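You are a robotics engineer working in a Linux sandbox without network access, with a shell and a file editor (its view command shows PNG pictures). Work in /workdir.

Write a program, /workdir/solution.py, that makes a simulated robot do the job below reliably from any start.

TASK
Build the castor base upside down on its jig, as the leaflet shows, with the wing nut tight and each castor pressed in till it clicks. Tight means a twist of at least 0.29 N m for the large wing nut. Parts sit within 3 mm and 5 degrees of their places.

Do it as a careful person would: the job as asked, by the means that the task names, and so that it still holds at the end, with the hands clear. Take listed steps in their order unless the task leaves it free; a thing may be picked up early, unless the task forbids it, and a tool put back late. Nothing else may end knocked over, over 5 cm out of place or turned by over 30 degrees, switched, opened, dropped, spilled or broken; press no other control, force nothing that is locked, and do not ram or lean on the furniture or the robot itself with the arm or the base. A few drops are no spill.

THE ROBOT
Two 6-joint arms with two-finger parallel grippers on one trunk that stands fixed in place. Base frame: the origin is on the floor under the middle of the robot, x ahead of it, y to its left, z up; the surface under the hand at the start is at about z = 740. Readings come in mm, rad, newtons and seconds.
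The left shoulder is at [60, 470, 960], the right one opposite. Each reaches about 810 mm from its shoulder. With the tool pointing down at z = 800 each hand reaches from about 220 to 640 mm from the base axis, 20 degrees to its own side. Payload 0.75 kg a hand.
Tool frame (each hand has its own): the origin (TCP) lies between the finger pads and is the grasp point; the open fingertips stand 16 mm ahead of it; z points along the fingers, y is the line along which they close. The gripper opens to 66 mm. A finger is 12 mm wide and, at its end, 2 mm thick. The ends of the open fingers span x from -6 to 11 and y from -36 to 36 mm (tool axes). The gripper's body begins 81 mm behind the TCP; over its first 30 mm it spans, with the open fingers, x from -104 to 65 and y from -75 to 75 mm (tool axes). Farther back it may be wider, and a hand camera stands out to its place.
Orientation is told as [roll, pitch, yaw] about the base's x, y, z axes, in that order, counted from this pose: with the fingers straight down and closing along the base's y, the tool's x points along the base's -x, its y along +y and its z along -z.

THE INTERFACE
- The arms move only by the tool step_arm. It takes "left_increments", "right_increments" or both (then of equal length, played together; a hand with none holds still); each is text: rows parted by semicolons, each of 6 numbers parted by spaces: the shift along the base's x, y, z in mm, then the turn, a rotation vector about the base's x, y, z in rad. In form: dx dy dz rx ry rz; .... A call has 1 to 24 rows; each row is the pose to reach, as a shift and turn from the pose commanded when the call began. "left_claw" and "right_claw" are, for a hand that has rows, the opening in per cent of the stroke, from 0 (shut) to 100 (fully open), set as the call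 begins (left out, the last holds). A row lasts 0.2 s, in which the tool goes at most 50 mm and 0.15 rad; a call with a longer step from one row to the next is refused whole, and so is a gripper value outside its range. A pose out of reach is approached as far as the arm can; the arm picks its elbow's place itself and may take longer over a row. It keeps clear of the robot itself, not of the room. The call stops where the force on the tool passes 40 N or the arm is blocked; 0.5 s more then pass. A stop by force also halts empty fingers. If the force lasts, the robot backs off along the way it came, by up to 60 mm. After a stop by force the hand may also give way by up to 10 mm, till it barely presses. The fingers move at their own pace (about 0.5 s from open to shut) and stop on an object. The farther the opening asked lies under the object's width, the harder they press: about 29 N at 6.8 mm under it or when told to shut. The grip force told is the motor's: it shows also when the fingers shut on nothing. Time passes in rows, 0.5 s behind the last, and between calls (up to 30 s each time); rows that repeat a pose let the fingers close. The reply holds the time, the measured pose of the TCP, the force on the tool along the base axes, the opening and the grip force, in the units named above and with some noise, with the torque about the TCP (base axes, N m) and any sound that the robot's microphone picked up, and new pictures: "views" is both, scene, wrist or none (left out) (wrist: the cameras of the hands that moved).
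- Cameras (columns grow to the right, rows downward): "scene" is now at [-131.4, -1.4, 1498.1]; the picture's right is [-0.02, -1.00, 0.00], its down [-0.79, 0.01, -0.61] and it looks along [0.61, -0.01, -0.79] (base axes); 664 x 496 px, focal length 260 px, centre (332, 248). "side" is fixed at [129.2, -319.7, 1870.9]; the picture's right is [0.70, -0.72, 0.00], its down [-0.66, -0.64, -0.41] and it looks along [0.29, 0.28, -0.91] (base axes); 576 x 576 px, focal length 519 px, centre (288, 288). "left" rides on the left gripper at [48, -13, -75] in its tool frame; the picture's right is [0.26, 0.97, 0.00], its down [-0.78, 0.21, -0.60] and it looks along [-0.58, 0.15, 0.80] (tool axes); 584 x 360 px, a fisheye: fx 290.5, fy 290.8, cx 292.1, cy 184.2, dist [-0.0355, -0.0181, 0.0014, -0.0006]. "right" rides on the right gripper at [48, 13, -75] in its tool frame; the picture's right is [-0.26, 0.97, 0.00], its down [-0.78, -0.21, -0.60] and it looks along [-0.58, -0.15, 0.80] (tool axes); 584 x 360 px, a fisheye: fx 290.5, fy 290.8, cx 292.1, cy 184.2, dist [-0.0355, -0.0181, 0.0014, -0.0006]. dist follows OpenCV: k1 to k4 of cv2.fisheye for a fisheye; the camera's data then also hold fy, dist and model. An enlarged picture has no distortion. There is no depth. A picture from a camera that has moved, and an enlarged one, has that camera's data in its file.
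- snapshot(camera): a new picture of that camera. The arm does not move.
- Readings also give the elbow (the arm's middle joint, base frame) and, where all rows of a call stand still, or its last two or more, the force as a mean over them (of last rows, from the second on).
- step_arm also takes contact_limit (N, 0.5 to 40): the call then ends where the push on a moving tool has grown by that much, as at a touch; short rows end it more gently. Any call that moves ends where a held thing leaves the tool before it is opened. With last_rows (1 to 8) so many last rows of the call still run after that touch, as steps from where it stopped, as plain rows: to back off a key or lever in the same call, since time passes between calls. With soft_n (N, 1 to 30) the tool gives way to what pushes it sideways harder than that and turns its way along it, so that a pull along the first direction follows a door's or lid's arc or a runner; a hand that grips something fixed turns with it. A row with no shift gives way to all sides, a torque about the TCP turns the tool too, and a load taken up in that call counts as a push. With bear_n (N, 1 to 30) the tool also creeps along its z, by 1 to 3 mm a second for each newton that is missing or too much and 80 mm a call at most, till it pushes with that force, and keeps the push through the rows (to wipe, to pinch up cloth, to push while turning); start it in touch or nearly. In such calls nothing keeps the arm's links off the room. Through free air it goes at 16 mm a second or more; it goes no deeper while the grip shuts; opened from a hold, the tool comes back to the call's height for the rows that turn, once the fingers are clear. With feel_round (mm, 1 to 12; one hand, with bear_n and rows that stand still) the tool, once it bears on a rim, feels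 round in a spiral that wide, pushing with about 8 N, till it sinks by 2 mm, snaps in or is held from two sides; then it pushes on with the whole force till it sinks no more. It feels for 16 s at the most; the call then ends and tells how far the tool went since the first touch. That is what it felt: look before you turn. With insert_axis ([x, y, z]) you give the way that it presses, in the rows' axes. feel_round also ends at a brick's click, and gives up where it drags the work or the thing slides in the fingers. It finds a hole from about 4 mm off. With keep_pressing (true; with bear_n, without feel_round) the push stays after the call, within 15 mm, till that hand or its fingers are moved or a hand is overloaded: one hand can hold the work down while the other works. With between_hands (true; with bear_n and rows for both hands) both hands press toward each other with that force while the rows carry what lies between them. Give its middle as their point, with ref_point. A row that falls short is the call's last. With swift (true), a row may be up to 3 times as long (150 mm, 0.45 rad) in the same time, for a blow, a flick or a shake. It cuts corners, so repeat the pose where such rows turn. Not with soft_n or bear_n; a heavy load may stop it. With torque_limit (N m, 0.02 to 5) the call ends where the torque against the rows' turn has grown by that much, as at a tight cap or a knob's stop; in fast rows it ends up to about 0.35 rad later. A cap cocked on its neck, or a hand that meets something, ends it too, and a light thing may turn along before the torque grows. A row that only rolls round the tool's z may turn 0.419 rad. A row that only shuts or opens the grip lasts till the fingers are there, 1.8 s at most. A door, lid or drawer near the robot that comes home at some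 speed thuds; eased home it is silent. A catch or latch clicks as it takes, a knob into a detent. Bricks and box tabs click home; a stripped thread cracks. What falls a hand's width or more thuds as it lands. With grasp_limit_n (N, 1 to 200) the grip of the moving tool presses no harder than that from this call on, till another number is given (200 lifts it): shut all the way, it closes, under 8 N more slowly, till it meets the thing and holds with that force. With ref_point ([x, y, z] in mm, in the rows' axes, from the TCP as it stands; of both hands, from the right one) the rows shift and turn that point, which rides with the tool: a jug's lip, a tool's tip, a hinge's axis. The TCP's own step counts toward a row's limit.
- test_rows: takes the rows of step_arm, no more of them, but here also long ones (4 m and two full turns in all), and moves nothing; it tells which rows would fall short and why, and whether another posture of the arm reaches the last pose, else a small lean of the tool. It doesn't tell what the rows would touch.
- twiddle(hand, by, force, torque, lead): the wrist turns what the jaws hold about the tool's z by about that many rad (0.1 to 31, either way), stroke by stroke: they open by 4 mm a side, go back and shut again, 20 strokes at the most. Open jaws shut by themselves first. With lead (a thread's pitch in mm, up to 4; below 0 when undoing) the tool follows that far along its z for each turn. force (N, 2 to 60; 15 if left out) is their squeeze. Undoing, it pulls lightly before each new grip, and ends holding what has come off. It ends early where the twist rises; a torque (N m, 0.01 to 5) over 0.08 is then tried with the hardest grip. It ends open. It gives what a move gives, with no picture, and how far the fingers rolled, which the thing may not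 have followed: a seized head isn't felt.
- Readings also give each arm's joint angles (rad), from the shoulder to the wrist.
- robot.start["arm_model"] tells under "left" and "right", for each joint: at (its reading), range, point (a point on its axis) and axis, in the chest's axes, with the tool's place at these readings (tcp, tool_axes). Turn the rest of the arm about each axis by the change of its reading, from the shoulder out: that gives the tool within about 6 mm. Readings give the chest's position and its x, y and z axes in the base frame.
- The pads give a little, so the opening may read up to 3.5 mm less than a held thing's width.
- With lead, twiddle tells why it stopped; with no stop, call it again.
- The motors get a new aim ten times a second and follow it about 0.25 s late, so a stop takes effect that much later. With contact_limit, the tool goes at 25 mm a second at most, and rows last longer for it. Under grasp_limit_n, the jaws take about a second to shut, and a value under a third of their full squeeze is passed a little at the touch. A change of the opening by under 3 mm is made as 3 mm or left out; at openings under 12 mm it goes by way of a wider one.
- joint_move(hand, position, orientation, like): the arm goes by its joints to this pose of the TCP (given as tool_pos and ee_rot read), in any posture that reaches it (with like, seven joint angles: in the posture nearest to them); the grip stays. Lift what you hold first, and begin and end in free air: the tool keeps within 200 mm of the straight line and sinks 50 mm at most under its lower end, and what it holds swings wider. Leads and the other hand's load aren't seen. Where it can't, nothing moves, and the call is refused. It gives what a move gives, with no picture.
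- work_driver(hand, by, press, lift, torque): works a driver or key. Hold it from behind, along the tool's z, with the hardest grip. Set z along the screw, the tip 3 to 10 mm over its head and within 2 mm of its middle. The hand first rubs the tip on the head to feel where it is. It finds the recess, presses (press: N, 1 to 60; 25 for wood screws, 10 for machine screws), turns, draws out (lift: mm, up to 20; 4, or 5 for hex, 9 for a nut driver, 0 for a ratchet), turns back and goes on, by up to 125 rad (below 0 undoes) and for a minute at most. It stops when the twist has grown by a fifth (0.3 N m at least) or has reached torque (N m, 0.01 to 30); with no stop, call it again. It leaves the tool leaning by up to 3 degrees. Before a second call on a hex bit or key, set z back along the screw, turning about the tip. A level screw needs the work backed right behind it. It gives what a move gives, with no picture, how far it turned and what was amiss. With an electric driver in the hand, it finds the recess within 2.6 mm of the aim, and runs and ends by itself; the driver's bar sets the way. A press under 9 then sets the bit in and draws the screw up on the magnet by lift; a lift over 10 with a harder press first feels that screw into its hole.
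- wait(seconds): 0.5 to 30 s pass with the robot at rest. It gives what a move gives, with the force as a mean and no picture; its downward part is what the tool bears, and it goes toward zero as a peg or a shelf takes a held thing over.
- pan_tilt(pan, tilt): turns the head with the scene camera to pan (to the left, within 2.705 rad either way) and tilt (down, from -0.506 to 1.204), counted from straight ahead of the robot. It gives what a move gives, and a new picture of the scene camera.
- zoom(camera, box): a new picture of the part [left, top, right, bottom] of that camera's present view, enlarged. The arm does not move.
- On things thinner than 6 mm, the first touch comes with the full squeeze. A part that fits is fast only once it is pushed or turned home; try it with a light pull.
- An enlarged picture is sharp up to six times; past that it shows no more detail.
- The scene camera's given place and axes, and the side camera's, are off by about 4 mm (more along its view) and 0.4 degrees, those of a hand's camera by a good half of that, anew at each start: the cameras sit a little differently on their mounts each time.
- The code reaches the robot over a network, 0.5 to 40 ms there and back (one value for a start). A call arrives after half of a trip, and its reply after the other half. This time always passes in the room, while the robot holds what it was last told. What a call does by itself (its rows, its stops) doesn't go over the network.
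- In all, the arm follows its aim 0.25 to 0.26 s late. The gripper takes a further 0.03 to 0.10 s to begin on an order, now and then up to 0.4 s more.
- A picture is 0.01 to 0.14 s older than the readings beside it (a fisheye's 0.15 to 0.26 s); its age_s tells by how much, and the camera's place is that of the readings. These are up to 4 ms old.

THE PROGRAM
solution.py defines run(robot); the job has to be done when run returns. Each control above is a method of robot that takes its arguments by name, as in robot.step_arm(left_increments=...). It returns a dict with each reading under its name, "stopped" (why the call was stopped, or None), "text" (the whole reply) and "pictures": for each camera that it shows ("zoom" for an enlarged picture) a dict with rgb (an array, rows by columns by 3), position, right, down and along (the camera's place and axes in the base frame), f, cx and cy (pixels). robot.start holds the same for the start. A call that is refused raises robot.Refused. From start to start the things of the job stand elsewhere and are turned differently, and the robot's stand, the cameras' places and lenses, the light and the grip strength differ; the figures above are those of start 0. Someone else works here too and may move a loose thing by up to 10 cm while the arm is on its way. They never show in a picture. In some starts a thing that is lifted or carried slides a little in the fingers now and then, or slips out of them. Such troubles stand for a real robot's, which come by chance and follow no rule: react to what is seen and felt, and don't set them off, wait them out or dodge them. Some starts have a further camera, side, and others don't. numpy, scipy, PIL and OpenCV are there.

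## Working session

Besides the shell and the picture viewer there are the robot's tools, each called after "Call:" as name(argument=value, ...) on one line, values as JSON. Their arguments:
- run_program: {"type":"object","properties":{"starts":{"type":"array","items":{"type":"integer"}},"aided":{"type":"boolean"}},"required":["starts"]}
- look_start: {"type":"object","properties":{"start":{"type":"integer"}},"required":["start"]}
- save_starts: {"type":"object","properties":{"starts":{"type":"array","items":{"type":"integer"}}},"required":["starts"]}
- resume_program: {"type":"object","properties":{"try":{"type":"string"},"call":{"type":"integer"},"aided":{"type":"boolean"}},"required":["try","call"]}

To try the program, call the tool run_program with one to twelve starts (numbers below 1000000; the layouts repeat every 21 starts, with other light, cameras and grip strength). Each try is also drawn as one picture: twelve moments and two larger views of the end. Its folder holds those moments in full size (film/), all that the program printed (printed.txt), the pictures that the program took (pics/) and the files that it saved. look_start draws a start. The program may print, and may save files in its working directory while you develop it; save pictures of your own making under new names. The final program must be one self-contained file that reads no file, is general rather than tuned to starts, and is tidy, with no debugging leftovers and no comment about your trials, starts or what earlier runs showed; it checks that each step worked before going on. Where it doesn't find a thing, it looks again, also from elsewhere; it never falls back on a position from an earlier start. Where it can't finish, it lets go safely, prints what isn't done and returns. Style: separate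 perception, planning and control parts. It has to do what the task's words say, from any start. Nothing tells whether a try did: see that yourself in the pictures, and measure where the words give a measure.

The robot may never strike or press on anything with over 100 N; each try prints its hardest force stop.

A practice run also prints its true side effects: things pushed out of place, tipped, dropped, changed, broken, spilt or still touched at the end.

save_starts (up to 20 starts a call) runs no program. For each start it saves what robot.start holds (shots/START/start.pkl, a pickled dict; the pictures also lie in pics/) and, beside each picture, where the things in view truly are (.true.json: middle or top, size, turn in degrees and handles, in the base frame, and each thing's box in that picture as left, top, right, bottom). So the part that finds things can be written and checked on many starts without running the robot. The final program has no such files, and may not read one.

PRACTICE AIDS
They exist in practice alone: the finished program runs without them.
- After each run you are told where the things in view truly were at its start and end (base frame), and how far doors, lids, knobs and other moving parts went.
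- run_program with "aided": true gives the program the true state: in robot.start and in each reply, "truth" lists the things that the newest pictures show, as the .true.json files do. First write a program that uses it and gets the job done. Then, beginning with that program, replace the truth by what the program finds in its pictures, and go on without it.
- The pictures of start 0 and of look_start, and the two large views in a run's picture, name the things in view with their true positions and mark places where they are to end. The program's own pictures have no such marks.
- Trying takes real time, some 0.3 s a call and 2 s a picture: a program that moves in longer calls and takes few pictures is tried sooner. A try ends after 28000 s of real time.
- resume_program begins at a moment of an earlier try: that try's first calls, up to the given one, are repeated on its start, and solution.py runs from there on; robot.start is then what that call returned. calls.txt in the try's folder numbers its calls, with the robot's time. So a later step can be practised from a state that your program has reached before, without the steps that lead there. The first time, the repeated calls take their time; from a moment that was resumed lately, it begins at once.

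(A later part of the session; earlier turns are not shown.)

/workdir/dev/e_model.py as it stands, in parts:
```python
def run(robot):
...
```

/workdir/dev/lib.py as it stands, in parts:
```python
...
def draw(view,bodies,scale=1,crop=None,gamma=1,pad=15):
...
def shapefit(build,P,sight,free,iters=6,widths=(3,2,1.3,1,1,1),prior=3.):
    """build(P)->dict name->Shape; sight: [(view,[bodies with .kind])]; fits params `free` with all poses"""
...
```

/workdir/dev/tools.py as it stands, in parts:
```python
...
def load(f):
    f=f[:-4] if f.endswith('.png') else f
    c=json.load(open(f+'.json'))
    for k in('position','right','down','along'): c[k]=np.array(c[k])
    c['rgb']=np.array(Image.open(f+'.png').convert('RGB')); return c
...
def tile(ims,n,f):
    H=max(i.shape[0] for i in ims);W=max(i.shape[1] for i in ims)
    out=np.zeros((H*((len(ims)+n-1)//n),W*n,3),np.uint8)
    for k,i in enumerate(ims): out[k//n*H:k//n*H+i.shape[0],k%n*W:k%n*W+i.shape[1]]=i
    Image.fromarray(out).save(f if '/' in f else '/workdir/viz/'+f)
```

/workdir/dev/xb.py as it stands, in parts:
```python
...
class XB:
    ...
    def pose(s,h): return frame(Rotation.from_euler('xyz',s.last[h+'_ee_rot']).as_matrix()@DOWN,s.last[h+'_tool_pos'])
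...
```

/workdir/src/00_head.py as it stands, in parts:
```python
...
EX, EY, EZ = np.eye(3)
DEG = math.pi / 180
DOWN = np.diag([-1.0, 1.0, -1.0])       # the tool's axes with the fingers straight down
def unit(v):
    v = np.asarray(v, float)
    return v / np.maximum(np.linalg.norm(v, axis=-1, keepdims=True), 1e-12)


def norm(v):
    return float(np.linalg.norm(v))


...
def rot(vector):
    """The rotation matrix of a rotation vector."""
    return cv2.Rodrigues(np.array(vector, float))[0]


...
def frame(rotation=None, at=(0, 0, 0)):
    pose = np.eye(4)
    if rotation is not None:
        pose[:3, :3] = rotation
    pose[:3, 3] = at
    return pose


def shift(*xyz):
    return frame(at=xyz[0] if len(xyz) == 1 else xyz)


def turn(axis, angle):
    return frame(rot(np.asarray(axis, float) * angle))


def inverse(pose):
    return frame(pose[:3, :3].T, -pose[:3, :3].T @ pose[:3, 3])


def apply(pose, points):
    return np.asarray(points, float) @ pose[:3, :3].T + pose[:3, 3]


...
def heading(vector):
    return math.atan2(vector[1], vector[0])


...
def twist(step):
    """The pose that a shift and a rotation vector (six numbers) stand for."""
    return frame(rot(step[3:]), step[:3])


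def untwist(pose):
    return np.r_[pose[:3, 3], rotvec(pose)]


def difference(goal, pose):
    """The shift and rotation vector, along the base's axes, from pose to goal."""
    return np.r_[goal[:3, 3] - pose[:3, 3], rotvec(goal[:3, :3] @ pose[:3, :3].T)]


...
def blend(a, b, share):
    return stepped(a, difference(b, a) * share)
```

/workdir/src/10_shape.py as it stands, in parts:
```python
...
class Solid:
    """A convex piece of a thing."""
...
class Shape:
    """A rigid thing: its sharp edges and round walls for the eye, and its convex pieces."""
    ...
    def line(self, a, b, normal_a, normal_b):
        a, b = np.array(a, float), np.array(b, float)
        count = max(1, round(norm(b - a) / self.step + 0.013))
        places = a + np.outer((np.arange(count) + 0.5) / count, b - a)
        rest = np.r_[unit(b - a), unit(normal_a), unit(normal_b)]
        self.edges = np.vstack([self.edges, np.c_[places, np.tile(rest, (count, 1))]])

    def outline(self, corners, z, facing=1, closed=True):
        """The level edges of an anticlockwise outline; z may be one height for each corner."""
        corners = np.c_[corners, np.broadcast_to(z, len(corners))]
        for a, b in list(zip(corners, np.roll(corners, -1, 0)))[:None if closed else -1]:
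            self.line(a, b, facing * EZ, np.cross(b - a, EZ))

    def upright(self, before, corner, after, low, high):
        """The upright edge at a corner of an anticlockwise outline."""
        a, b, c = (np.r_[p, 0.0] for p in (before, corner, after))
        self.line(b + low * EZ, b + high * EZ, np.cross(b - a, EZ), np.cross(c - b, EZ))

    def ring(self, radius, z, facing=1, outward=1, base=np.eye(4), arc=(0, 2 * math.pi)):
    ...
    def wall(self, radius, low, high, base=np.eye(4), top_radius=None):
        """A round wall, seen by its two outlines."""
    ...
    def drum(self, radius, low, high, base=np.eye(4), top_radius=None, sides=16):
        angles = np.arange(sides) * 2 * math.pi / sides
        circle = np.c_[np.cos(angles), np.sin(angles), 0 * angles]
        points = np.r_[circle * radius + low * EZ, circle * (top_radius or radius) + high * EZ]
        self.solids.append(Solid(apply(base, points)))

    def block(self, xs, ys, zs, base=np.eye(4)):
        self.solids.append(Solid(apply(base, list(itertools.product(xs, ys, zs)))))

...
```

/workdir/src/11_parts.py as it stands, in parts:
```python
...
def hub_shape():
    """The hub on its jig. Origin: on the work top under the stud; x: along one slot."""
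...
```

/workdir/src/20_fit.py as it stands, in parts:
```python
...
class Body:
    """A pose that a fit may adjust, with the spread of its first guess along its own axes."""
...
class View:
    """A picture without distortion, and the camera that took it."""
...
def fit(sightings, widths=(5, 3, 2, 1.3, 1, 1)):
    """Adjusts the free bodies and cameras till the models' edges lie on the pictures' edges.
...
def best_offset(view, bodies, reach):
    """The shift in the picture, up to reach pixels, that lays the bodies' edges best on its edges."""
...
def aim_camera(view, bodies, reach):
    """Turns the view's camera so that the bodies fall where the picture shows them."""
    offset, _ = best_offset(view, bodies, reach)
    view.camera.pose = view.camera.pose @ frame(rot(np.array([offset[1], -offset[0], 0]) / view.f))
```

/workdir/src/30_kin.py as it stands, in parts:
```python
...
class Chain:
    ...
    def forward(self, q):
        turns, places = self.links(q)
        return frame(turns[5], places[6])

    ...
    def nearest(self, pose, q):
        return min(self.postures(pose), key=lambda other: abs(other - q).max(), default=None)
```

View /workdir/viz/a.png

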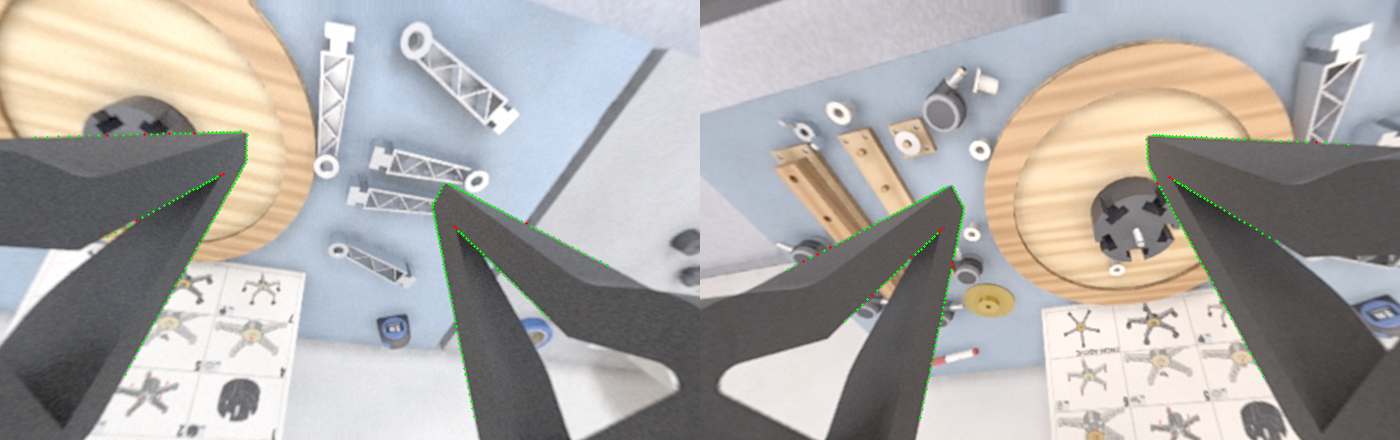

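```bash
cd /workdir/dev; cat > t1.py <<'E'
from lib import *
for run in('008_start0','005_start2'):
  log=pickle.load(open(f'/workdir/runs/{run}/log.pkl','rb')); P=[l for l in log if 'pic' in l and 'h' in l]
  for h in('left','right'):
    M=[]
    for l in P:
        if l['h']!=h: continue
        tool=frame(Rotation.from_euler('xyz',l[h+'_ee_rot']).as_matrix()@DOWN,l[h+'_tool_pos']); M.append(untwist(inverse(tool)@View(l['pic']).told))
    M=np.array(M); print(h,M.mean(0).round(4).tolist(),M.std(0).round(4).tolist()); print(M[:5,:3].round(1).tolist())
print({k:v for k,v in l['pic'].items() if k!='rgb'})
E
python3 t1.py
```

```text
left [48.1456, -12.6254, -74.7306, -0.5439, -0.4174, 1.2647] [0.2322, 0.2526, 0.31, 0.0008, 0.0008, 0.0009]
[[48.3, -12.4, -74.4], [48.0, -12.2, -74.7], [48.1, -12.9, -74.7], [47.8, -12.3, -74.3], [47.8, -12.6, -74.3]]
right [47.7345, 11.3127, -75.2619, -0.4487, -0.5824, 1.7597] [0.6182, 0.5862, 0.658, 0.0013, 0.0008, 0.0008]
[[48.4, 11.4, -75.3], [48.9, 12.0, -75.7], [47.2, 11.3, -75.1], [47.0, 11.0, -75.0], [46.3, 12.9, -74.1]]
left [47.749, -12.7166, -74.6636, -0.5438, -0.4187, 1.264] [0.4567, 0.4449, 0.2413, 0.0009, 0.0009, 0.0005]
[[47.0, -13.0, -74.6], [47.3, -13.2, -74.5], [47.4, -13.1, -74.4], [47.4, -13.2, -74.7], [48.4, -12.8, -75.0]]
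right [48.351, 11.9062, -75.3237, -0.4479, -0.5823, 1.7587] [0.9623, 1.2547, 0.5658, 0.0008, 0.0009, 0.0005]
[[49.2, 14.0, -75.2], [49.2, 12.8, -76.0], [48.6, 11.8, -76.4], [48.9, 11.9, -76.5], [49.5, 13.7, -74.5]]
{'position': array([ 421.2, -100.9,  873.3]), 'right': array([-0.39 ,  0.92 ,  0.049]), 'down': array([0.658, 0.241, 0.714]), 'along': array([ 0.644,  0.31 , -0.699]), 'f': 262.9, 'cx': 292.1, 'cy': 301.8, 'age_s': 0.18}
```

```bash
cd /workdir/dev; cat > t1.py <<'E'
from m_err import *
for run in('005_start2','005_start0'):
    log=pickle.load(open(f'/workdir/runs/{run}/log.pkl','rb'))
    E=[d for d in D if d['run']==run and d['tag']=='pic' and d['sup']>.6]; hub=[l for l in log if l['tag']=='scene'][0]['hub']*[1,1,0]+[0,0,740]
    M={h:twist(np.mean([untwist(d['mount']) for d in E if d['h']==h],0)) for h in CH}
    for d in E:
        c=CH[d['h']]; d['cam']=d['true']@d['mount']; d['qB']=c.nearest(d['tool']@d['mount']@inverse(M[d['h']]),d['q'])
    if run[-1]=='2':
        for d in E[:12]: print(d['q'].round(1),(d['mount'][:3,3]-M[d['h']][:3,3]).round(1),difference(d['tool'],CH[d['h']].forward(d['q']))[:3].round(1),(difference(d['true'],d['tool'])*[1,1,1,57,57,57]).round(1))
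    for name in('qr','qB','q'):
        sg=np.r_[([.05]*6+[3]*3+[.006]*3+[.003]*6)*2,[10,10,3,1e-3,1e-3,.05]]
        def res(z,pr=True):
            x=z*sg; r=[]; H=shift(hub)@twist(x[36:])@shift(-hub)
            for d in E:
                a=x[:18] if d['h']=='left' else x[18:36]; c=CH[d['h']]
                T=c.forward(d[name]+a[:6]+a[12:]*d['g'])@M[d['h']]@twist(a[6:12])
                r.append(difference(H@d['cam'],T)*[1,1,1,200,200,200])
            return np.r_[np.ravel(r)/.4,z] if pr else np.array(r)
        s=least_squares(res,np.zeros(42),loss='soft_l1'); r=res(s.x,False); x=s.x*sg
        print(run[-1],len(E),name,'rms mm',np.sqrt((r[:,:3]**2).mean(0)).round(2),'deg',(np.sqrt((r[:,3:]**2).mean(0))/200/DEG).round(2),'med',np.median(abs(r),0).round(2))
        if name=='qr':
          for a in(x[:18],x[18:36]): print('   off',(a[:6]/DEG).round(2),'mount',a[6:9].round(1),(a[9:12]/DEG).round(2),'flex',(a[12:]/DEG).round(2))
          print('   hub',x[36:39].round(1),(x[39:]/DEG).round(2))
E
python3 t1.py
```

```text
[ 0.3  0.6  1.4  0.6  1.  -2.4] [ 0.8  1.  -0.5] [-0. -0.  0.] [ 0.2  4.   3.9  1.8  0.7 -2. ]
[ 0.3  0.4  1.7  0.9  1.  -2. ] [ 0.2 -0.1 -0.9] [-0.4 -0.1 -0.5] [ 2.1  3.3  4.9  1.5  0.8 -2.5]
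[ 0.3  0.4  1.7  0.9  1.  -2. ] [ 0.5  0.1 -1.1] [-0.2  0.2 -0.3] [ 2.2  3.4  5.   1.5  0.7 -2.4]
[ 0.7  0.6  1.1 -0.3  1.2 -1.9] [1.1 1.9 1. ] [-0.   0.2  0. ] [-3.7  4.3 -1.1  2.5  0.3 -1.8]
[ 0.2  0.7  1.   0.   1.4 -1.6] [1.  0.5 0.5] [ 0.  -0.2  0.1] [ 1.4  4.7 -0.7  1.7 -0.5 -1.7]
[ 0.5  0.3  1.7  0.1  0.7 -1.5] [1.3 0.6 0.2] [ 0.1 -0.1  0.3] [ 0.7  4.5  2.1  2.2  0.2 -2. ]
[ 0.4  0.4  1.7  0.7  1.  -1.4] [ 0.7 -0.4 -0.6] [-0.2  0.1  0. ] [ 2.1  4.6  4.5  1.3  0.3 -2.5]
[ 0.6  0.6  1.   0.2  1.4 -1.2] [0.9 0.2 0.2] [0.1 0.  0. ] [-0.6  5.2  3.1  1.9  0.4 -2. ]
[ 0.6  0.6  1.   0.2  1.4 -1.2] [ 0.8  0.  -0.1] [-0.1  0.1 -0.7] [-0.5  5.   2.8  1.9  0.4 -2. ]
[ 1.1  0.2  2.  -0.3  0.7 -0.1] [ 0.7 -0.4  0.3] [ 0.4 -0.   0.1] [-1.   4.9  2.4  2.1  0.9 -2.1]
[ 1.1  0.2  1.9 -0.3  0.7 -0.1] [ 0.6 -0.8  0.3] [ 0.4 -0.2 -0.1] [-1.1  5.   2.4  2.1  0.9 -2.3]
[ 0.8 -0.3  2.5  0.1  0.5  0.1] [-0.6 -1.1 -0. ] [0.6 0.1 0.5] [ 0.2  4.5  2.3  1.7  0.8 -2.9]
2 40 qr rms mm [0.85 0.69 0.43] deg [0.1  0.12 0.16] med [0.52 0.35 0.23 0.22 0.24 0.31]
   off [-1.72 -0.49 -0.12  3.43  2.6  -3.47] mount [ 0.1  1.6 -3.5] [ 0.07 -0.07 -0.01] flex [ 0.    0.01  0.07 -0.46 -0.39 -0.01]
   off [-0.05 -1.06  0.36  1.39 -0.29  1.12] mount [0.2 2.  2.4] [-0.23 -0.22 -0.13] flex [-0.    0.06 -0.06  0.13 -0.06  0.05]
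   hub [-0.8  2.6  4.1] [-0.04 -0.34  0.61]
2 40 qB rms mm [0.75 0.63 0.38] deg [0.08 0.09 0.15] med [0.36 0.26 0.24 0.16 0.18 0.28]
2 40 q rms mm [0.86 0.69 0.48] deg [0.09 0.13 0.16] med [0.37 0.4  0.34 0.21 0.23 0.35]
0 32 qr rms mm [0.87 0.6  0.24] deg [0.07 0.22 0.28] med [0.22 0.38 0.16 0.09 0.1  0.45]
   off [ 0.41 -1.24 -1.76 -1.44  0.7  -0.42] mount [ 0.8 -1.1  2.5] [ 0.46 -0.04 -0.03] flex [-0.    0.02  1.06  0.02 -0.15  0.02]
   off [ 1.29 -0.23  0.59 -1.53 -1.08 -1.67] mount [0.6 1.3 2.6] [ 0.08 -0.15 -0.15] flex [-0.    0.01 -0.04  0.12  0.09 -0.02]
   hub [-5.   4.6 -1.3] [-0.1  -0.04  0.73]
0 32 qB rms mm [0.96 0.62 0.21] deg [0.08 0.23 0.32] med [0.28 0.4  0.16 0.13 0.11 0.44]
0 32 q rms mm [0.89 0.59 0.4 ] deg [0.09 0.11 0.29] med [0.25 0.38 0.2  0.25 0.12 0.44]
```

```bash
cd /workdir; cat >> src/11_parts.py <<'E'


def finger_shape(side):
    """One finger, in the tool's axes, where it stands when the gripper is shut."""
    finger = Shape(1.5)
    near, far, heel, apex, knee, back, ridge = np.array(
        [(8.5, 0.35, 16.65), (-0.95, 0, 15.85), (-22.2, 5.75, -45), (2.3, 1.65, 0),
         (10.35, 5.4, -40), (8.5, 1.9, 16.65), (18.45, 20.15, -30)]) * [1, side, 1]
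    for a, b in ((near, far), (far, heel), (apex, knee), (back, ridge)):
        finger.line(a, b, -side * EY, -side * EY)
    return finger
E
cd dev; cat > t1.py <<'E'
from lib import *
log=pickle.load(open(f'/workdir/runs/005_start2/log.pkl','rb')); P=[l for l in log if 'pic' in l and l.get('h')=='right' and l['tag']=='pic']
for l in P[:24:2]:
    h='right'; tool=frame(Rotation.from_euler('xyz',l[h+'_ee_rot']).as_matrix()@DOWN,l[h+'_tool_pos']); v=View(l['pic']); m=inverse(tool)@v.told
    v.camera=Body(m,[2,2,2,.003,.003,.003]); bs=[Body(shift(0,s*l[h+'_grip_width']/2,0),None,finger_shape(s)) for s in(1,-1)]
    aim=best_offset(v,bs,14)[0]; v.camera.pose=v.camera.pose@shift(-aim[0]/v.f*90,-aim[1]/v.f*90,0); fit([(v,bs)])
    print(m[:3,3].round(1),v.camera.pose[:3,3].round(2),(tool[:3,:3]@(m[:3,3]-v.camera.pose[:3,3])).round(1),[round(b.support,2) for b in bs],l[h+'_grip_width'])
E
python3 t1.py
```

```text
[ 49.2  14.  -75.2] [ 44.96  11.45 -73.73] [ 2.8 -3.9  1.7] [0.79, 0.71] 66.0
[ 48.6  11.8 -76.4] [ 44.91  11.6  -73.58] [ 0.8 -4.5 -0.5] [0.74, 0.8] 66.0
[ 49.5  13.7 -74.5] [ 44.94  11.52 -73.64] [ 2.3 -4.   2.2] [0.76, 0.82] 66.0
[ 48.9  14.1 -74.4] [ 44.93  11.48 -73.72] [ 2.3 -3.3  2.6] [0.79, 0.75] 66.0
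[ 49.7  12.4 -75.3] [ 44.92  11.59 -73.57] [ 0.4 -5.1  0.7] [0.82, 0.8] 66.0
[ 49.3  12.  -75.3] [ 44.93  11.57 -73.6 ] [ 0.2 -4.7  0.6] [0.77, 0.81] 66.0
[ 49.1  13.9 -74.4] [ 44.95  11.47 -73.74] [ 1.2 -3.7  2.8] [0.77, 0.75] 66.0
[ 49.1  11.5 -75.2] [ 44.95  11.55 -73.54] [-1.  -4.4  0.4] [0.83, 0.79] 66.0
[ 47.8  10.7 -75.5] [ 44.99  11.54 -73.56] [-2.2 -2.7  0.4] [0.82, 0.81] 66.0
[ 49.1  11.1 -74.6] [ 44.97  11.59 -73.54] [-1.4 -4.   0.4] [0.83, 0.77] 66.0
[ 46.7  11.1 -75.7] [ 44.98  11.44 -73.5 ] [-2.2 -1.2  1.4] [0.72, 0.78] 66.0
[ 47.   10.7 -74.9] [ 45.02  11.5  -73.69] [-2. -1.  1.] [0.78, 0.78] 66.0
```

```bash
cd /workdir/dev; cat > t1.py <<'E'
from m_err import *
for run in('005_start2','005_start0'):
    log=pickle.load(open(f'/workdir/runs/{run}/log.pkl','rb'))
    E=[d for d in D if d['run']==run and d['tag']=='pic' and d['sup']>.6]; hub=[l for l in log if l['tag']=='scene'][0]['hub']*[1,1,0]+[0,0,740]
    M={h:twist(np.mean([untwist(d['mount']) for d in E if d['h']==h],0)) for h in CH}
    for h in CH:
        F=[d for d in E if d['h']==h]; A=np.vstack([np.c_[np.eye(3),d['tool'][:3,:3].T] for d in F]); y=np.concatenate([d['mount'][:3,3] for d in F]); x=np.linalg.lstsq(A,y,rcond=None)[0]; print(h,'told mount = const + world',x,(A@x-y).std())
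    for d in E: d['cam']=d['true']@d['mount']
    for name,use in(('plain',[0,0,0,0]),('base',[1,0,0,0]),('play',[0,1,0,0]),('flex',[0,0,1,0]),('gain',[0,0,0,1]),('all',[1,1,1,1])):
        sg=np.r_[([.05]*6+[3]*3+[.006]*3+[use[0]*3]*3+[use[0]*.005]*3+[use[1]*.005]*6+[use[2]*.003]*6+[use[3]*.01]*6)*2,[10,10,3,1e-3,1e-3,.05]]
        def res(z,pr=True):
            x=z*sg; r=[]; H=shift(hub)@twist(x[72:])@shift(-hub)
            for d in E:
                a=x[:36] if d['h']=='left' else x[36:72]; c=CH[d['h']]
                T=shift(c.shoulder)@twist(a[12:18])@shift(-c.shoulder)@c.forward(d['qr']+a[:6]+a[18:24]*np.tanh(d['g']/.02)+a[24:30]*d['g']+a[30:]*(d['qr']-[.7,.4,1.5,0,1,0]))@M[d['h']]@twist(a[6:12])
                r.append(difference(H@d['cam'],T)*[1,1,1,200,200,200])
            return np.r_[np.ravel(r)/.4,z] if pr else np.array(r)
        s=least_squares(res,np.zeros(78),loss='soft_l1',max_nfev=12); r=res(s.x,False); x=s.x*sg
        print(run[-1],len(E),name,'cost',round(s.cost),'med',np.median(abs(r),0).round(2))
        if name=='all':
          for a in(x[:36],x[36:72]): print('   off',(a[:6]/DEG).round(2),'mount',a[6:9].round(1),'base',a[12:15].round(1),(a[15:18]/DEG).round(2),'\n    play',(a[18:24]/DEG).round(2),'flex',(a[24:30]/DEG).round(2),'gain',a[30:].round(3))
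          print('   hub',x[72:75].round(1),(x[75:]/DEG).round(2))
E
python3 t1.py
```

```text
left told mount = const + world [ 47.579 -12.649 -74.995  -0.31    0.404  -0.57 ] 0.12549601034141888
right told mount = const + world [ 47.668  12.589 -74.942   0.905  -1.733   0.228] 0.15569369353382967
2 40 plain cost 243 med [0.55 0.66 0.34 0.4  0.35 0.32]
2 40 base cost 129 med [0.31 0.31 0.24 0.19 0.22 0.41]
2 40 play cost 253 med [0.66 0.81 0.36 0.38 0.29 0.34]
2 40 flex cost 242 med [0.7  0.72 0.2  0.41 0.31 0.36]
2 40 gain cost 241 med [0.78 0.74 0.22 0.27 0.44 0.39]
2 40 all cost 313 med [0.98 0.91 0.32 0.27 0.45 0.62]
   off [-1.26 -0.38  0.2   3.44  2.52 -3.06] mount [-0.2  0.3 -0.5] base [0.3 0.4 0.4] [-0.03  0.01  0.01] 
    play [-0.   -0.    0.   -0.    0.01  0.  ] flex [-0.    0.01  0.01 -0.    0.    0.  ] gain [ 0.001  0.001 -0.001  0.    -0.     0.001]
   off [-0.09 -0.44  0.27  1.52 -0.53  0.93] mount [-0.   0.7  0.8] base [-0.  -0.5 -0.2] [ 0.03  0.02 -0.  ] 
    play [-0.   -0.    0.   -0.03 -0.02 -0.  ] flex [-0.    0.02  0.   -0.   -0.    0.  ] gain [-0.001  0.001 -0.001  0.001 -0.    -0.   ]
   hub [-2.9  0.7 -0.2] [-0.   -0.    0.72]
left told mount = const + world [ 47.669 -12.675 -74.66   -0.293   0.356  -0.308] 0.15455493724438318
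right told mount = const + world [ 47.692  12.702 -75.166   0.666  -1.572   0.021] 0.16016014324007127
0 32 plain cost 160 med [0.31 0.35 0.17 0.11 0.14 0.42]
0 32 base cost 154 med [0.28 0.36 0.18 0.1  0.1  0.41]
0 32 play cost 158 med [0.3  0.35 0.16 0.11 0.11 0.36]
0 32 flex cost 115 med [0.28 0.38 0.17 0.1  0.1  0.46]
0 32 gain cost 131 med [0.35 0.33 0.21 0.1  0.12 0.31]
0 32 all cost 124 med [0.27 0.35 0.17 0.11 0.14 0.33]
   off [ 0.22 -0.57  0.82 -1.7   0.88 -0.27] mount [1.7 1.  1.7] base [ 0.4 -1.   0.6] [ 0.04 -0.03 -0.  ] 
    play [-0.   -0.01  0.01  0.02  0.01  0.  ] flex [ 0.   -0.    0.14  0.   -0.01 -0.  ] gain [ 0.    -0.003 -0.005 -0.001  0.008  0.002]
   off [ 1.11 -0.34  0.44 -1.56 -1.02 -1.69] mount [0.6 1.2 2.7] base [-0.1  0.7  0.1] [0.08 0.1  0.01] 
    play [-0.   -0.    0.   -0.03  0.01 -0.01] flex [-0.    0.01  0.01  0.01  0.   -0.  ] gain [ 0.001  0.001  0.001 -0.002 -0.001  0.   ]
   hub [-3.9  4.3 -0.6] [-0.01 -0.01  0.6 ]
```

```bash
cd /workdir; cp src/30_kin.py dev/old_kin.py; cat > src/30_kin.py <<'E'


# ======================================================================================
# Planning
# ======================================================================================

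class Chain:
    """The kinematics of one arm: waist, shoulder, elbow, forearm roll, wrist pitch and roll.

    Joint angles are always the ones that the motors read; offsets and base say how the arm truly
    stands. The wrist is kept bent to one side, since the arm gets stuck where it is straight.
    """

    UPPER, FORE, HAND = np.array([59.55, 0.0, 300.0]), 300.0, 199.75
    JOINTS = [0, 1, 3, 4, 5, 6]             # the readings have a seventh, unused, joint
    AXES = np.array([EZ, EY, EY, EZ, EY, EZ])

    def __init__(self, model, chest):
        self.shoulder = np.array(chest, float).round() + model["point"][1]
        self.signs = np.where(self.AXES[:, 2] > 0, model["axis"][0][2], 1.0)
        self.low, self.high = np.array(model["range"])[self.JOINTS].T + [[0.06], [-0.06]]
        self.low[2], self.low[4] = 0.2, 0.25
        self.offsets, self.base = np.zeros(6), np.eye(4)

    def links(self, q):
        """The rotation after each joint and the place of each joint; the TCP comes last."""
        turns, rotation = [], np.eye(3)
        for axis, angle in zip(self.AXES, q * self.signs):
            rotation = rotation @ rot(axis * angle)
            turns.append(rotation)
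        elbow = self.shoulder + turns[1] @ self.UPPER
        wrist = elbow + turns[2][:, 2] * self.FORE
        tcp = wrist + rotation[:, 2] * self.HAND
        return np.array(turns), np.array([self.shoulder] * 2 + [elbow] + [wrist] * 3 + [tcp])

    def reading(self, q):
        """The pose that the robot reads at these joint angles."""
        turns, places = self.links(q)
        return frame(turns[5], places[6])

    def forward(self, q):
        """The true pose at these joint angles."""
        return self.base @ self.reading(q + self.offsets)

    def jacobian(self, q):
        turns, places = self.links(q)
        axes = np.einsum("jab,jb->ja", turns, self.AXES) * self.signs[:, None]
        return np.c_[np.cross(axes, places[6] - places[:6]), axes].T

    def angles(self, reading):
        """The joint angles, elbow up, at which the robot reads a pose, or None."""
        wrist = reading[:3, 3] - reading[:3, 2] * self.HAND - self.shoulder
        upper = norm(self.UPPER)
        cosine = (wrist @ wrist - upper ** 2 - self.FORE ** 2) / (2 * upper * self.FORE)
        if abs(cosine) > 1:
            return None
        bend, crank = math.acos(cosine), math.atan2(self.UPPER[0], self.UPPER[2])
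        lift = math.atan2(self.FORE * math.sin(bend), upper + self.FORE * cosine)
        waist = heading(wrist)
        shoulder = math.atan2(math.hypot(*wrist[:2]), wrist[2]) - lift - crank
        rest = (rot(EZ * waist) @ rot(EY * (shoulder + bend + crank))).T @ reading[:3, :3]
        return self.signs * [waist, shoulder, bend + crank, math.atan2(rest[1, 2], rest[0, 2]),
                             math.acos(max(-1.0, min(1.0, rest[2, 2]))),
                             math.atan2(rest[2, 1], -rest[2, 0])]

    def solve(self, pose, spare=0.0):
        """The joint angles that truly reach a pose with some angle to spare, or None."""
        q = self.angles(inverse(self.base) @ pose)
        if q is None:
            return None
        q = q - self.offsets
        return q if (q > self.low + spare).all() and (q < self.high - spare).all() else None
E
cat > src/40_arm.py <<'E'


# ======================================================================================
# Control
# ======================================================================================

class Trouble(Exception):
    """A step that did not go as planned."""


class Arm:
    """One arm: where it truly is, and how its soft joints are brought where they should be."""

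    PLAY = np.array([0.12, 0.8, 0.45, 0.2, 0.3, 0.25]) * DEG     # a joint trails its aim by this
    GIVE = np.array([0, 2, 1, 3, 2, 0]) * 1e-3 * DEG            # sag for each mm of lever
    STROKE = 66.0

    def __init__(self, rig, side):
        self.rig, self.side = rig, side
        start = rig.robot.start
        self.chain = Chain(start["arm_model"][side], start["chest position"])
        self.read(start)
        self.mount = inverse(self.chain.reading(self.q)) @ View(start["pictures"][side]).told
        self.aim = self.q - self.sag(self.q)        # the joint angles that were last commanded
        self.doubt = 1.0                            # how little of that is known for sure
        self.stopped = None

    def read(self, reply):
        side = self.side
        axes = Rotation.from_euler("xyz", reply[side + "_ee_rot"]).as_matrix() @ DOWN
        coarse = np.array(reply[side + "_joint angles"])[Chain.JOINTS]
        fine = self.chain.angles(frame(axes, reply[side + "_tool_pos"]))
        self.q = fine if fine is not None and abs(fine - coarse).max() < 0.02 else coarse
        self.opening = reply[side + "_grip_width"]
        self.squeeze = reply[side + "_finger_force"]
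        self.force = np.array(reply[side + "_ft_force"])
        self.torque = np.array(reply[side + "_torque"])

    @property
    def pose(self):
        return self.chain.forward(self.q)

    def sag(self, q):
        return -self.chain.jacobian(q)[2] * self.GIVE

    def send(self, aims, opening=None, **options):
        """Commands a row for each set of joint angles; tells whether all of them ran."""
        if opening is not None:
            options[self.side + "_claw"] = float(np.clip(100 * opening / self.STROKE, 0, 100))
        for first in range(0, len(aims), 24):
            chunk, origin = aims[first:first + 24], self.chain.reading(self.aim)
            rows = [difference(self.chain.reading(aim), origin) for aim in chunk]
            options[self.side + "_increments"] = "; ".join(
                " ".join(f"{value:.4f}" for value in row) for row in rows)
            reply = self.rig.call("step_arm", **options)
            self.stopped = reply["stopped"] or ("out of reach" in reply["text"] and "out of reach")
            if self.stopped:
                self.lose_aim()
                return False
            self.aim = chunk[-1]
        return True

    def lose_aim(self):
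        """Takes up from the readings, after the robot has changed the commanded pose itself."""
        self.aim, self.doubt = self.q - self.sag(self.q), 1.0

    def follow(self, path, pace=45.0, rest=2, free=True, **options):
        """Takes the joints along a list of angles, leading each by what its friction holds back.

        pace is the longest step of a row; free says that the hand ends in free air, where the
        way the joints trail tells what was truly commanded.
        """
        aims, last = [self.aim], self.q
        held, way = self.q.copy(), np.zeros(6)
        lead = np.clip(self.aim - self.q + self.sag(self.q), -self.PLAY, self.PLAY)
        for goal in path:
            way = np.where(abs(goal - held) > 0.04 * DEG, np.sign(goal - held), 0)
            held, lead = np.where(way, goal, held), np.where(way, way * self.PLAY, lead * 0.5)
            aims += self.rows_between(aims[-1], goal - self.sag(goal) + lead, last, goal, pace)
            last = goal
        done = self.send(aims[1:] + aims[-1:] * rest, **options)
        if done and free:
            trailing = self.aim - self.q + self.sag(self.q)
            expected = np.where(way, way * self.PLAY, np.clip(trailing, -self.PLAY, self.PLAY))
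            self.aim = self.aim + (expected - trailing) * max(self.doubt, 0.55)
            self.doubt /= 2
        return done

    def rows_between(self, old, new, start, goal, pace):
        """Aims from old to new, so many that the move from start to goal keeps to the pace."""
        count = max(1, math.ceil(norm(difference(*map(self.chain.reading, (goal, start)))[:3])
                                 / pace - 0.1))
        while True:
            aims = [old + (new - old) * k / count for k in range(count + 1)]
            poses = [self.chain.reading(aim) for aim in aims]
            steps = np.array([difference(a, b) for a, b in zip(poses[1:], poses)])
            excess = max(np.linalg.norm(steps[:, :3], axis=1).max() / 48,
                         np.linalg.norm(steps[:, 3:], axis=1).max() / 0.145,
                         abs(new - old).max() / count / 0.25)
            if excess <= 1:
                return aims[1:]
            count = max(count + 1, int(count * excess))

    def line(self, goal, pace=30.0, **options):
        """Takes the tool straight to a pose."""
        start = self.pose
        step = difference(goal, start)
        count = max(1, math.ceil(max(norm(step[:3]) / min(pace, 36), norm(step[3:]) / 0.11)))
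        return self.trace([blend(start, goal, (k + 1) / count) for k in range(count)], **options)

    def trace(self, poses, **options):
        path = [self.chain.solve(pose, -0.04) for pose in poses]
        if any(q is None for q in path) or abs(np.diff([self.q] + path, axis=0)).max() > 1.5:
            raise Trouble("a move is out of reach")
        return self.follow(path, **options)

    def settle(self, goal, across=0.6, along=1.5, lean=0.6 * DEG, tries=5, point=(0, 0, 0)):
        """Nudges the joints till a point of the tool is at its place in the goal."""
        for count in range(tries + 1):
            miss = apply(goal, point) - apply(self.pose, point)
            if (norm(miss[:2]) < across and abs(miss[2]) < along
                    and norm(difference(goal, self.pose)[3:]) < lean):
                return True
            if count < tries:
                self.follow([self.q + self.nudge(goal, point, across, along, lean)], rest=0)
        return False

    def nudge(self, goal, point, across, along, lean):
        """The joints' step toward a goal, leaving alone those that need not move."""
        pose, jacobian = self.pose, self.chain.jacobian(self.q)
        jacobian[:3] += np.cross(jacobian[3:].T, pose[:3, :3] @ point).T
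        miss = np.r_[apply(goal, point) - apply(pose, point), difference(goal, pose)[3:]]
        scale = 1 / np.array([across, across, along, lean, lean, lean])
        jacobian, miss = jacobian * scale[:, None], miss * scale
        jitter = np.linalg.norm(jacobian * self.PLAY * 0.3, axis=0) ** 2
        best, least = np.zeros(6), math.inf
        for moving in map(np.array, itertools.product((False, True), repeat=6)):
            if moving.any():
                step = np.zeros(6)
                step[moving] = np.linalg.lstsq(jacobian[:, moving], miss, rcond=None)[0]
                cost = norm(jacobian @ step - miss) ** 2 + jitter[moving].sum() * 0.3
                if cost < least and abs(step).max() < 0.3:
                    best, least = step, cost
        return best

    def grip(self, opening, rows=1, **options):
        return self.send([self.aim] * rows, opening, **options)

    def fingers(self):
        """The fingers as bodies in the tool's frame."""
        return [Body(shift(0, side * self.opening / 2, 0), shape=FINGERS[side]) for side in (1, -1)]

    def picture(self, points=None):
        """An enlarged picture from the hand's camera that takes in some points, or the fingers."""
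        camera, box = self.pose @ self.mount, np.array([[92.0, 0.0], [492.0, 360.0]])
        if points is not None:
            lens, local = self.rig.robot.start["pictures"][self.side], apply(inverse(camera), points)
            pixels = unit(local[:, :2]) * np.arccos(unit(local)[:, 2:]) * lens["f"] * 0.985
            pixels += [lens["cx"], lens["cy"]]
            middle = (pixels.min(0) + pixels.max(0)) / 2
            size = np.array(np.shape(lens["rgb"])[1::-1])
            half = np.minimum(np.maximum(np.ptp(pixels, axis=0) / 2, 55), [200, size[1] / 2])
            middle = np.clip(middle, half, size - half)
            box = np.array([middle - half, middle + half])
        reply = self.rig.call("zoom", camera=self.side, box=box.ravel().round(1).tolist())
        view = View(reply["pictures"]["zoom"], Body(camera))
        view.covers = [(b.shape, inverse(self.mount) @ b.pose, True) for b in self.fingers()]
        return view


class Rig:
    """The robot: both arms and the head."""

    def __init__(self, robot):
        self.robot, self.arms, self.text = robot, [], ""
        self.left, self.right = self.arms = [Arm(self, "left"), Arm(self, "right")]

    def call(self, control, **arguments):
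        try:
            reply = getattr(self.robot, control)(**arguments)
        except self.robot.Refused as refusal:
            raise Trouble(f"{control} was refused: {refusal}") from refusal
        if "left_tool_pos" in reply:
            self.text = reply["text"]
            for arm in self.arms:
                arm.read(reply)
        return reply
E
python3 - <<'E'
s=open('/workdir/src/11_parts.py').read()
s=s.replace("""        finger.line(a, b, -side * EY, -side * EY)
    return finger
""","""        finger.line(a, b, -side * EY, -side * EY)
    root = np.array([(27, 6, -45), (27, 20, -45), (-22, 20, -45), (-1, 2, 16)]) * [1, side, 1]
    finger.solids.append(Solid([near, far, heel, back, ridge, *root]))
    return finger


FINGERS = {side: finger_shape(side) for side in (1, -1)}
HUB = hub_shape()
""")
open('/workdir/src/11_parts.py','w').write(s)
E
cat > src/25_calib.py <<'E'


def find_mount(view, mount, fingers):
    """The camera's pose in the tool's frame, from the fingers' outlines in its picture."""
    own = View.__new__(View)
    own.__dict__.update(view.__dict__, covers=[])
    own.camera = Body(mount, [2.5, 2.5, 2.5, 0.004, 0.004, 0.004])
    offset = best_offset(own, fingers, 0.06 * own.f)[0] / own.f
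    own.camera.pose = mount @ shift(*(-90 * offset), 0)
    fit([(own, fingers)])
    return own.camera if min(finger.support for finger in fingers) > 0.4 else None


def find_camera(view, hub, doubt):
    """Fits the view's camera, whose aim may be off by up to doubt, to the hub on its jig."""
    told, best = view.camera.pose, (0.0, None)
    for roll in (0.0, 0.05, -0.05, 0.1, -0.1)[:1 + 2 * round(doubt / 0.1)]:
        view.camera = Body(told, [20, 20, 20, 0.1, 0.1, 0.1])
        view.camera.pose = told @ turn(EZ, roll)
        aim_camera(view, [hub], doubt * view.f)
        fit([(view, [hub])], (8, 6, 4, 3, 2, 1.3, 1, 1))
        best = max(best, (hub.support, view.camera), key=lambda pair: pair[0])
        if best[0] > 0.72:
            break
    view.camera = best[1]
    return best[0] > 0.55


class Calibration:
    """Learns how the arms truly stand, and where the hub is, from their cameras' pictures of it.

    The unknowns of each arm are its joints' offsets, its base and its camera's mount.
    """

    ARM = [3 * DEG] * 6 + [1.5] * 3 + [0.15 * DEG] * 3 + [2.5] * 3 + [0.25 * DEG] * 3
    HUB = [15, 15, 0.1, 1e-4, 1e-4, 0.1]
    NOISE = np.diag(np.square([0.4] * 3 + [0.1 * DEG] * 3))

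    def __init__(self, arms, hub):
        self.arms, self.hub, self.hub_guess = arms, hub, hub.pose.copy()
        self.mounts = [arm.mount for arm in arms]
        self.spread = np.array(self.ARM * len(arms) + self.HUB)
        self.errors = np.zeros(len(self.spread))
        self.sightings = []

    def add(self, arm, camera, of_hub):
        """Notes a fitted camera: its pose in the hub's world, or in the tool's frame."""
        seen = inverse(self.hub.pose) @ camera.pose if of_hub else camera.pose
        noise = camera.covariance + self.NOISE * (1 if of_hub else 0.5)
        self.sightings.append((arm, arm.q if of_hub else None, seen,
                               np.linalg.cholesky(np.linalg.inv(noise)).T))

    def adopt(self, errors):
        for arm, mount, own in zip(self.arms, self.mounts, errors[:-6].reshape(-1, 18)):
            shoulder = arm.chain.shoulder
            arm.chain.offsets = own[:6]
            arm.chain.base = shift(shoulder) @ twist(own[6:12]) @ shift(-shoulder)
            arm.mount = mount @ twist(own[12:])
        self.hub.pose = self.hub_guess @ twist(errors[-6:])

    def misses(self, errors):
        self.adopt(errors)
        back = inverse(self.hub.pose)
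        return np.array([weight @ untwist(inverse(seen) @ (
            arm.mount if q is None else back @ arm.chain.forward(q) @ arm.mount))
            for arm, q, seen, weight in self.sightings])

    def solve(self):
        """Adopts the errors that explain the sightings best; gives each sighting's miss."""
        for _ in range(3):
            misses = self.misses(self.errors)
            slopes = np.stack([self.misses(self.errors + step * 1e-3) - misses
                               for step in np.diag(self.spread)], -1) * 1e3
            step = np.zeros(len(self.spread))
            for count in range(4):
                left = np.linalg.norm(misses + slopes @ step, axis=1)
                trust = 1 / np.sqrt(1 + (left / 4) ** 2) if count else np.ones(len(left))
                rows = (slopes * trust[:, None, None]).reshape(-1, len(step))
                step = -np.linalg.solve(rows.T @ rows + np.eye(len(step)), self.errors / self.spread
                                        + rows.T @ (misses * trust[:, None]).ravel())
            self.errors = self.errors + step * self.spread
        return np.linalg.norm(self.misses(self.errors), axis=1)
E
cat > dev/sim.py <<'E'
# offline stand-ins for replaying logged pictures
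from lib import *
class FakeRobot:
    class Refused(Exception): pass
    def __init__(s,n): s.start=pickle.load(open(f'/workdir/shots/{n}/start.pkl','rb'))
def logview(rig,l):
    a=getattr(rig,l['h']); a.read(l); v=View(l['pic'],Body(a.pose@a.mount)); v.covers=[(b.shape,inverse(a.mount)@b.pose,True) for b in a.fingers()]; return a,v
def calib_from(rig,L,hubxy,verbose=True):
    hub=Body(shift(*hubxy,740),None,HUB); cal=Calibration(rig.arms,hub); seen=set()
    for l in L:
        a,v=logview(rig,l); t=time.time(); m=find_mount(v,a.mount,a.fingers())
        if m: cal.add(a,m,False)
        g=v.camera.pose.copy(); ok=find_camera(v,hub,.05 if a in seen else .2); 
        if ok: cal.add(a,v.camera,True); seen.add(a)
        t1=time.time(); r=cal.solve()
        if verbose: print(a.side,bool(m),ok,round(hub.support,2),(difference(v.camera.pose,g)*[1,1,1,57,57,57]).round(1),r.round(1)[-2:],'%.2f %.2f'%(t1-t,time.time()-t1))
    return hub,cal
E
cat > dev/t1.py <<'E'
from sim import *
log=pickle.load(open('/workdir/runs/008_start0/log.pkl','rb')); rig=Rig(FakeRobot(0))
hub,cal=calib_from(rig,[l for l in log if l['tag']=='cal'],(505,10)); print(untwist(hub.pose),[a.chain.offsets/DEG for a in rig.arms],[a.mount[:3,3] for a in rig.arms])
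log=pickle.load(open('/workdir/runs/005_start0/log.pkl','rb')); E=[]
for l in [l for l in log if l['tag']=='pic'][::3]:
    a,v=logview(rig,l); g=v.camera.pose.copy(); ok=find_camera(v,hub,.05); print(a.side,a.q.round(1),ok,(difference(v.camera.pose@inverse(a.mount),g@inverse(a.mount))*[1,1,1,57,57,57]).round(2))
E
cd dev; python3 t1.py
```

```text
left True True 0.8 [11.2 -3.5  0.4  2.2 -0.  -1.5] [0.4 0. ] 0.18 0.03
left True True 0.78 [ 0.4  0.3 -0.4  0.2  0.1 -0.3] [0.3 0.9] 0.10 0.05
left True True 0.8 [ 0.6 -0.   0.2  0.1 -0.1 -0.1] [0.4 0.7] 0.09 0.06
left True True 0.79 [ 0.   0.1 -0.3  0.  -0.1  0.1] [0.5 0.8] 0.08 0.08
right True True 0.81 [-3.9  7.4 -0.9 -0.7 -1.9  2.4] [0.3 0. ] 0.12 0.10
right True True 0.81 [-0.5 -0.8 -0.7 -0.   0.1 -0.2] [0.4 1. ] 0.08 0.12
right True True 0.8 [ 1.   1.2  0.5 -0.1  0.2 -0.2] [0.5 1.2] 0.09 0.14
[496.386  18.354 739.996  -0.     -0.      0.006] [array([ 0.209, -0.22 ,  0.507, -1.658,  1.156, -0.961]), array([ 1.128, -0.163,  0.205, -1.583, -0.735, -1.379])] [array([ 45.302, -10.204, -73.802]), array([ 46.185,  12.022, -74.052])]
right [ 0.5  0.1  1.8  0.1  0.8 -2.5] True [-1.39 -1.24 -0.34  0.17 -0.22  0.09]
right [ 0.4  0.5  1.6  0.8  1.  -1.9] True [-0.55 -1.16  0.18 -0.01 -0.35 -0.24]
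right [ 0.8  0.   2.1 -0.9  0.5 -1.7] True [-2.41 -0.24 -0.45  0.06 -0.06  0.04]
right [ 0.5  0.5  1.5  0.6  1.  -1.4] True [-0.54 -0.33 -0.03  0.05 -0.39 -0.24]
right [ 1.2 -0.1  2.3 -1.1  0.9 -1. ] True [-2.73  0.07 -1.14 -0.    0.14 -0.02]
right [ 1.   0.2  1.7  0.   1.3 -0.5] True [ 3.11 -5.67 -0.1   0.3  -0.04  1.55]
right [ 1.1  0.6  1.3 -0.4  0.9  0.1] True [-0.44  0.99  0.26 -0.05 -0.01 -0.04]
right [ 1.  -0.3  2.6 -0.9  0.6  0.3] True [-3.39  0.36 -0.12 -0.02  0.07  0.  ]
right [ 0.8 -0.1  2.   0.2  0.8  0.5] True [-1.22 -0.    0.19 -0.02 -0.2  -0.21]
right [ 0.9 -0.   2.1  0.1  0.5  0.9] True [-0.2  -0.9   0.17 -0.03 -0.15  0.18]
left [ 0.4  0.6  1.2 -0.1  1.1 -2. ] True [-0.15  0.64 -0.26  0.03  0.05  0.11]
left [ 0.7  0.7  1.1 -0.5  1.1 -1.8] True [-0.11  0.28 -0.32  0.01  0.12  0.05]
left [ 0.4 -0.   2.4  0.3 -0.  -1.4] True [-0.05  0.35  0.27 -0.02 -0.05 -0.1 ]
left [ 0.4  0.1  2.5 -3.1  0.6  1.6] True [ 5.    2.18  0.8  -0.    0.67  1.36]
```

```bash
cd /workdir/dev; cat > m_leg.py <<'E'
from sim import *
log=pickle.load(open('/workdir/runs/008_start0/log.pkl','rb')); rig=Rig(FakeRobot(0))
hub,cal=calib_from(rig,[l for l in log if l['tag']=='cal'],(505,10),False)
P=dict(back=-89,sh=-75.8,root=-62.6,head=15.5,neck=8.5,w0=18,w1=12,h0=40,h1=26,H=40,Hs=40,sx=72,R=17,r=9.75,wall=2.5,end=2.5)
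def build(P):
    globals().update({'_'+k:v for k,v in P.items()}); s=Shape(2.); x1=_sx-13
    half=[(x1,_w1,_h1),(_root,_w0,_h0),(_root,_neck,_H),(_sh,_neck,_H),(_sh,_head,_H),(_back,_head,_H)]
    o=np.array(half+[(x,-y,z) for x,y,z in half[::-1]]); 
    s.outline(o[:,:2],o[:,2],closed=False); s.outline(o[:,:2],0,-1,closed=False)
    for k in range(1,len(o)-1):
        if k not in(2,3,8,9): s.upright(*o[k-1:k+2,:2],0,o[k,2])
    f=lambda x:(x,_w0+(_w1-_w0)*(x-_root)/(x1-_root)-_wall,_h0+(_h1-_h0)*(x-_root)/(x1-_root))
    a,b=np.array(f(_root+_end)),np.array(f(x1-3)); m=np.array([1,-1,1])
    for p,q in((a,b),(a*m,b*m),(a,a*m)): s.line(p,q,EZ,EZ)
    so=shift(_sx,0,0); s.ring(_R,_Hs,base=so); s.ring(_r,_Hs,outward=-1,base=so); s.ring(_R,0,-1,base=so,arc=(-2.3,2.3)); s.wall(_R,0,_Hs,so); s.drum(_R,0,_Hs,so)
    s.block((_back,_sh),(-_head,_head),(0,_H)); s.block((_sh,_root),(-_neck,_neck),(0,_H))
    s.solids.append(Solid([(x,y*k,z*u) for x,y,z in half[:2] for k in(1,-1) for u in(0,1)]))
    return {'leg':s}
S=build(P); T=[(405,237,5),(338,379,-111),(452,390,89),(514,373,90),(646,360,-109)]
legs=[kb('leg',S,frame(rot(EZ*a*DEG),[x-3.6,y+3.3,740]),[4,4,.05,1e-4,1e-4,.03]) for x,y,a in T]
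L=[l for l in log if l['tag']=='leg']+[l for l in pickle.load(open('/workdir/runs/008_start0/log.pkl','rb')) if l['tag']=='cal' and l['h']=='left'][:0]
sight=[]
for l in L:
    a,v=logview(rig,l); v.camera=Body(v.camera.pose,[1.,1.,1.,.003,.003,.003]); aim_camera(v,legs,15); sight.append((v,legs))
fit(sight,(6,4,3,2,2))
S=shapefit(build,P,sight,list(P),iters=10,widths=(4,3,3,2,2,1.5,1.3,1,1))
for b in legs: print(untwist(b.pose)*[1,1,1,57.3,57.3,57.3])
pickle.dump((P,[b.pose for b in legs],[v.camera.pose for v,g in sight]),open('leg.pkl','wb'))
tile([draw(v,g,1.4) for v,g in sight[:4]],2,'a.png')
E
python3 m_leg.py
```

```text
rms 0.443 trust 0.76
{'back': (-90.81, 1.16), 'sh': (-77.35, 1.16), 'root': (-64.34, 1.15), 'head': (15.77, 0.04), 'neck': (8.79, 0.04), 'w0': (18.33, 0.05), 'w1': (13.24, 0.04), 'h0': (36.41, 0.1), 'h1': (23.69, 0.08), 'H': (36.49, 0.1), 'Hs': (34.85, 0.1), 'sx': (73.22, 1.17), 'R': (17.28, 0.04), 'r': (9.64, 0.05), 'wall': (3.22, 0.02), 'end': (3.23, 0.05)}
[400.574 238.418 740.007  -0.002  -0.001   5.728]
[ 331.18   382.811  740.005    0.       0.001 -110.53 ]
[447.512 394.592 740.026  -0.     -0.     88.829]
[510.216 377.199 739.965   0.     -0.     90.228]
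[ 644.711  364.707  740.008   -0.       0.001 -108.607]
```

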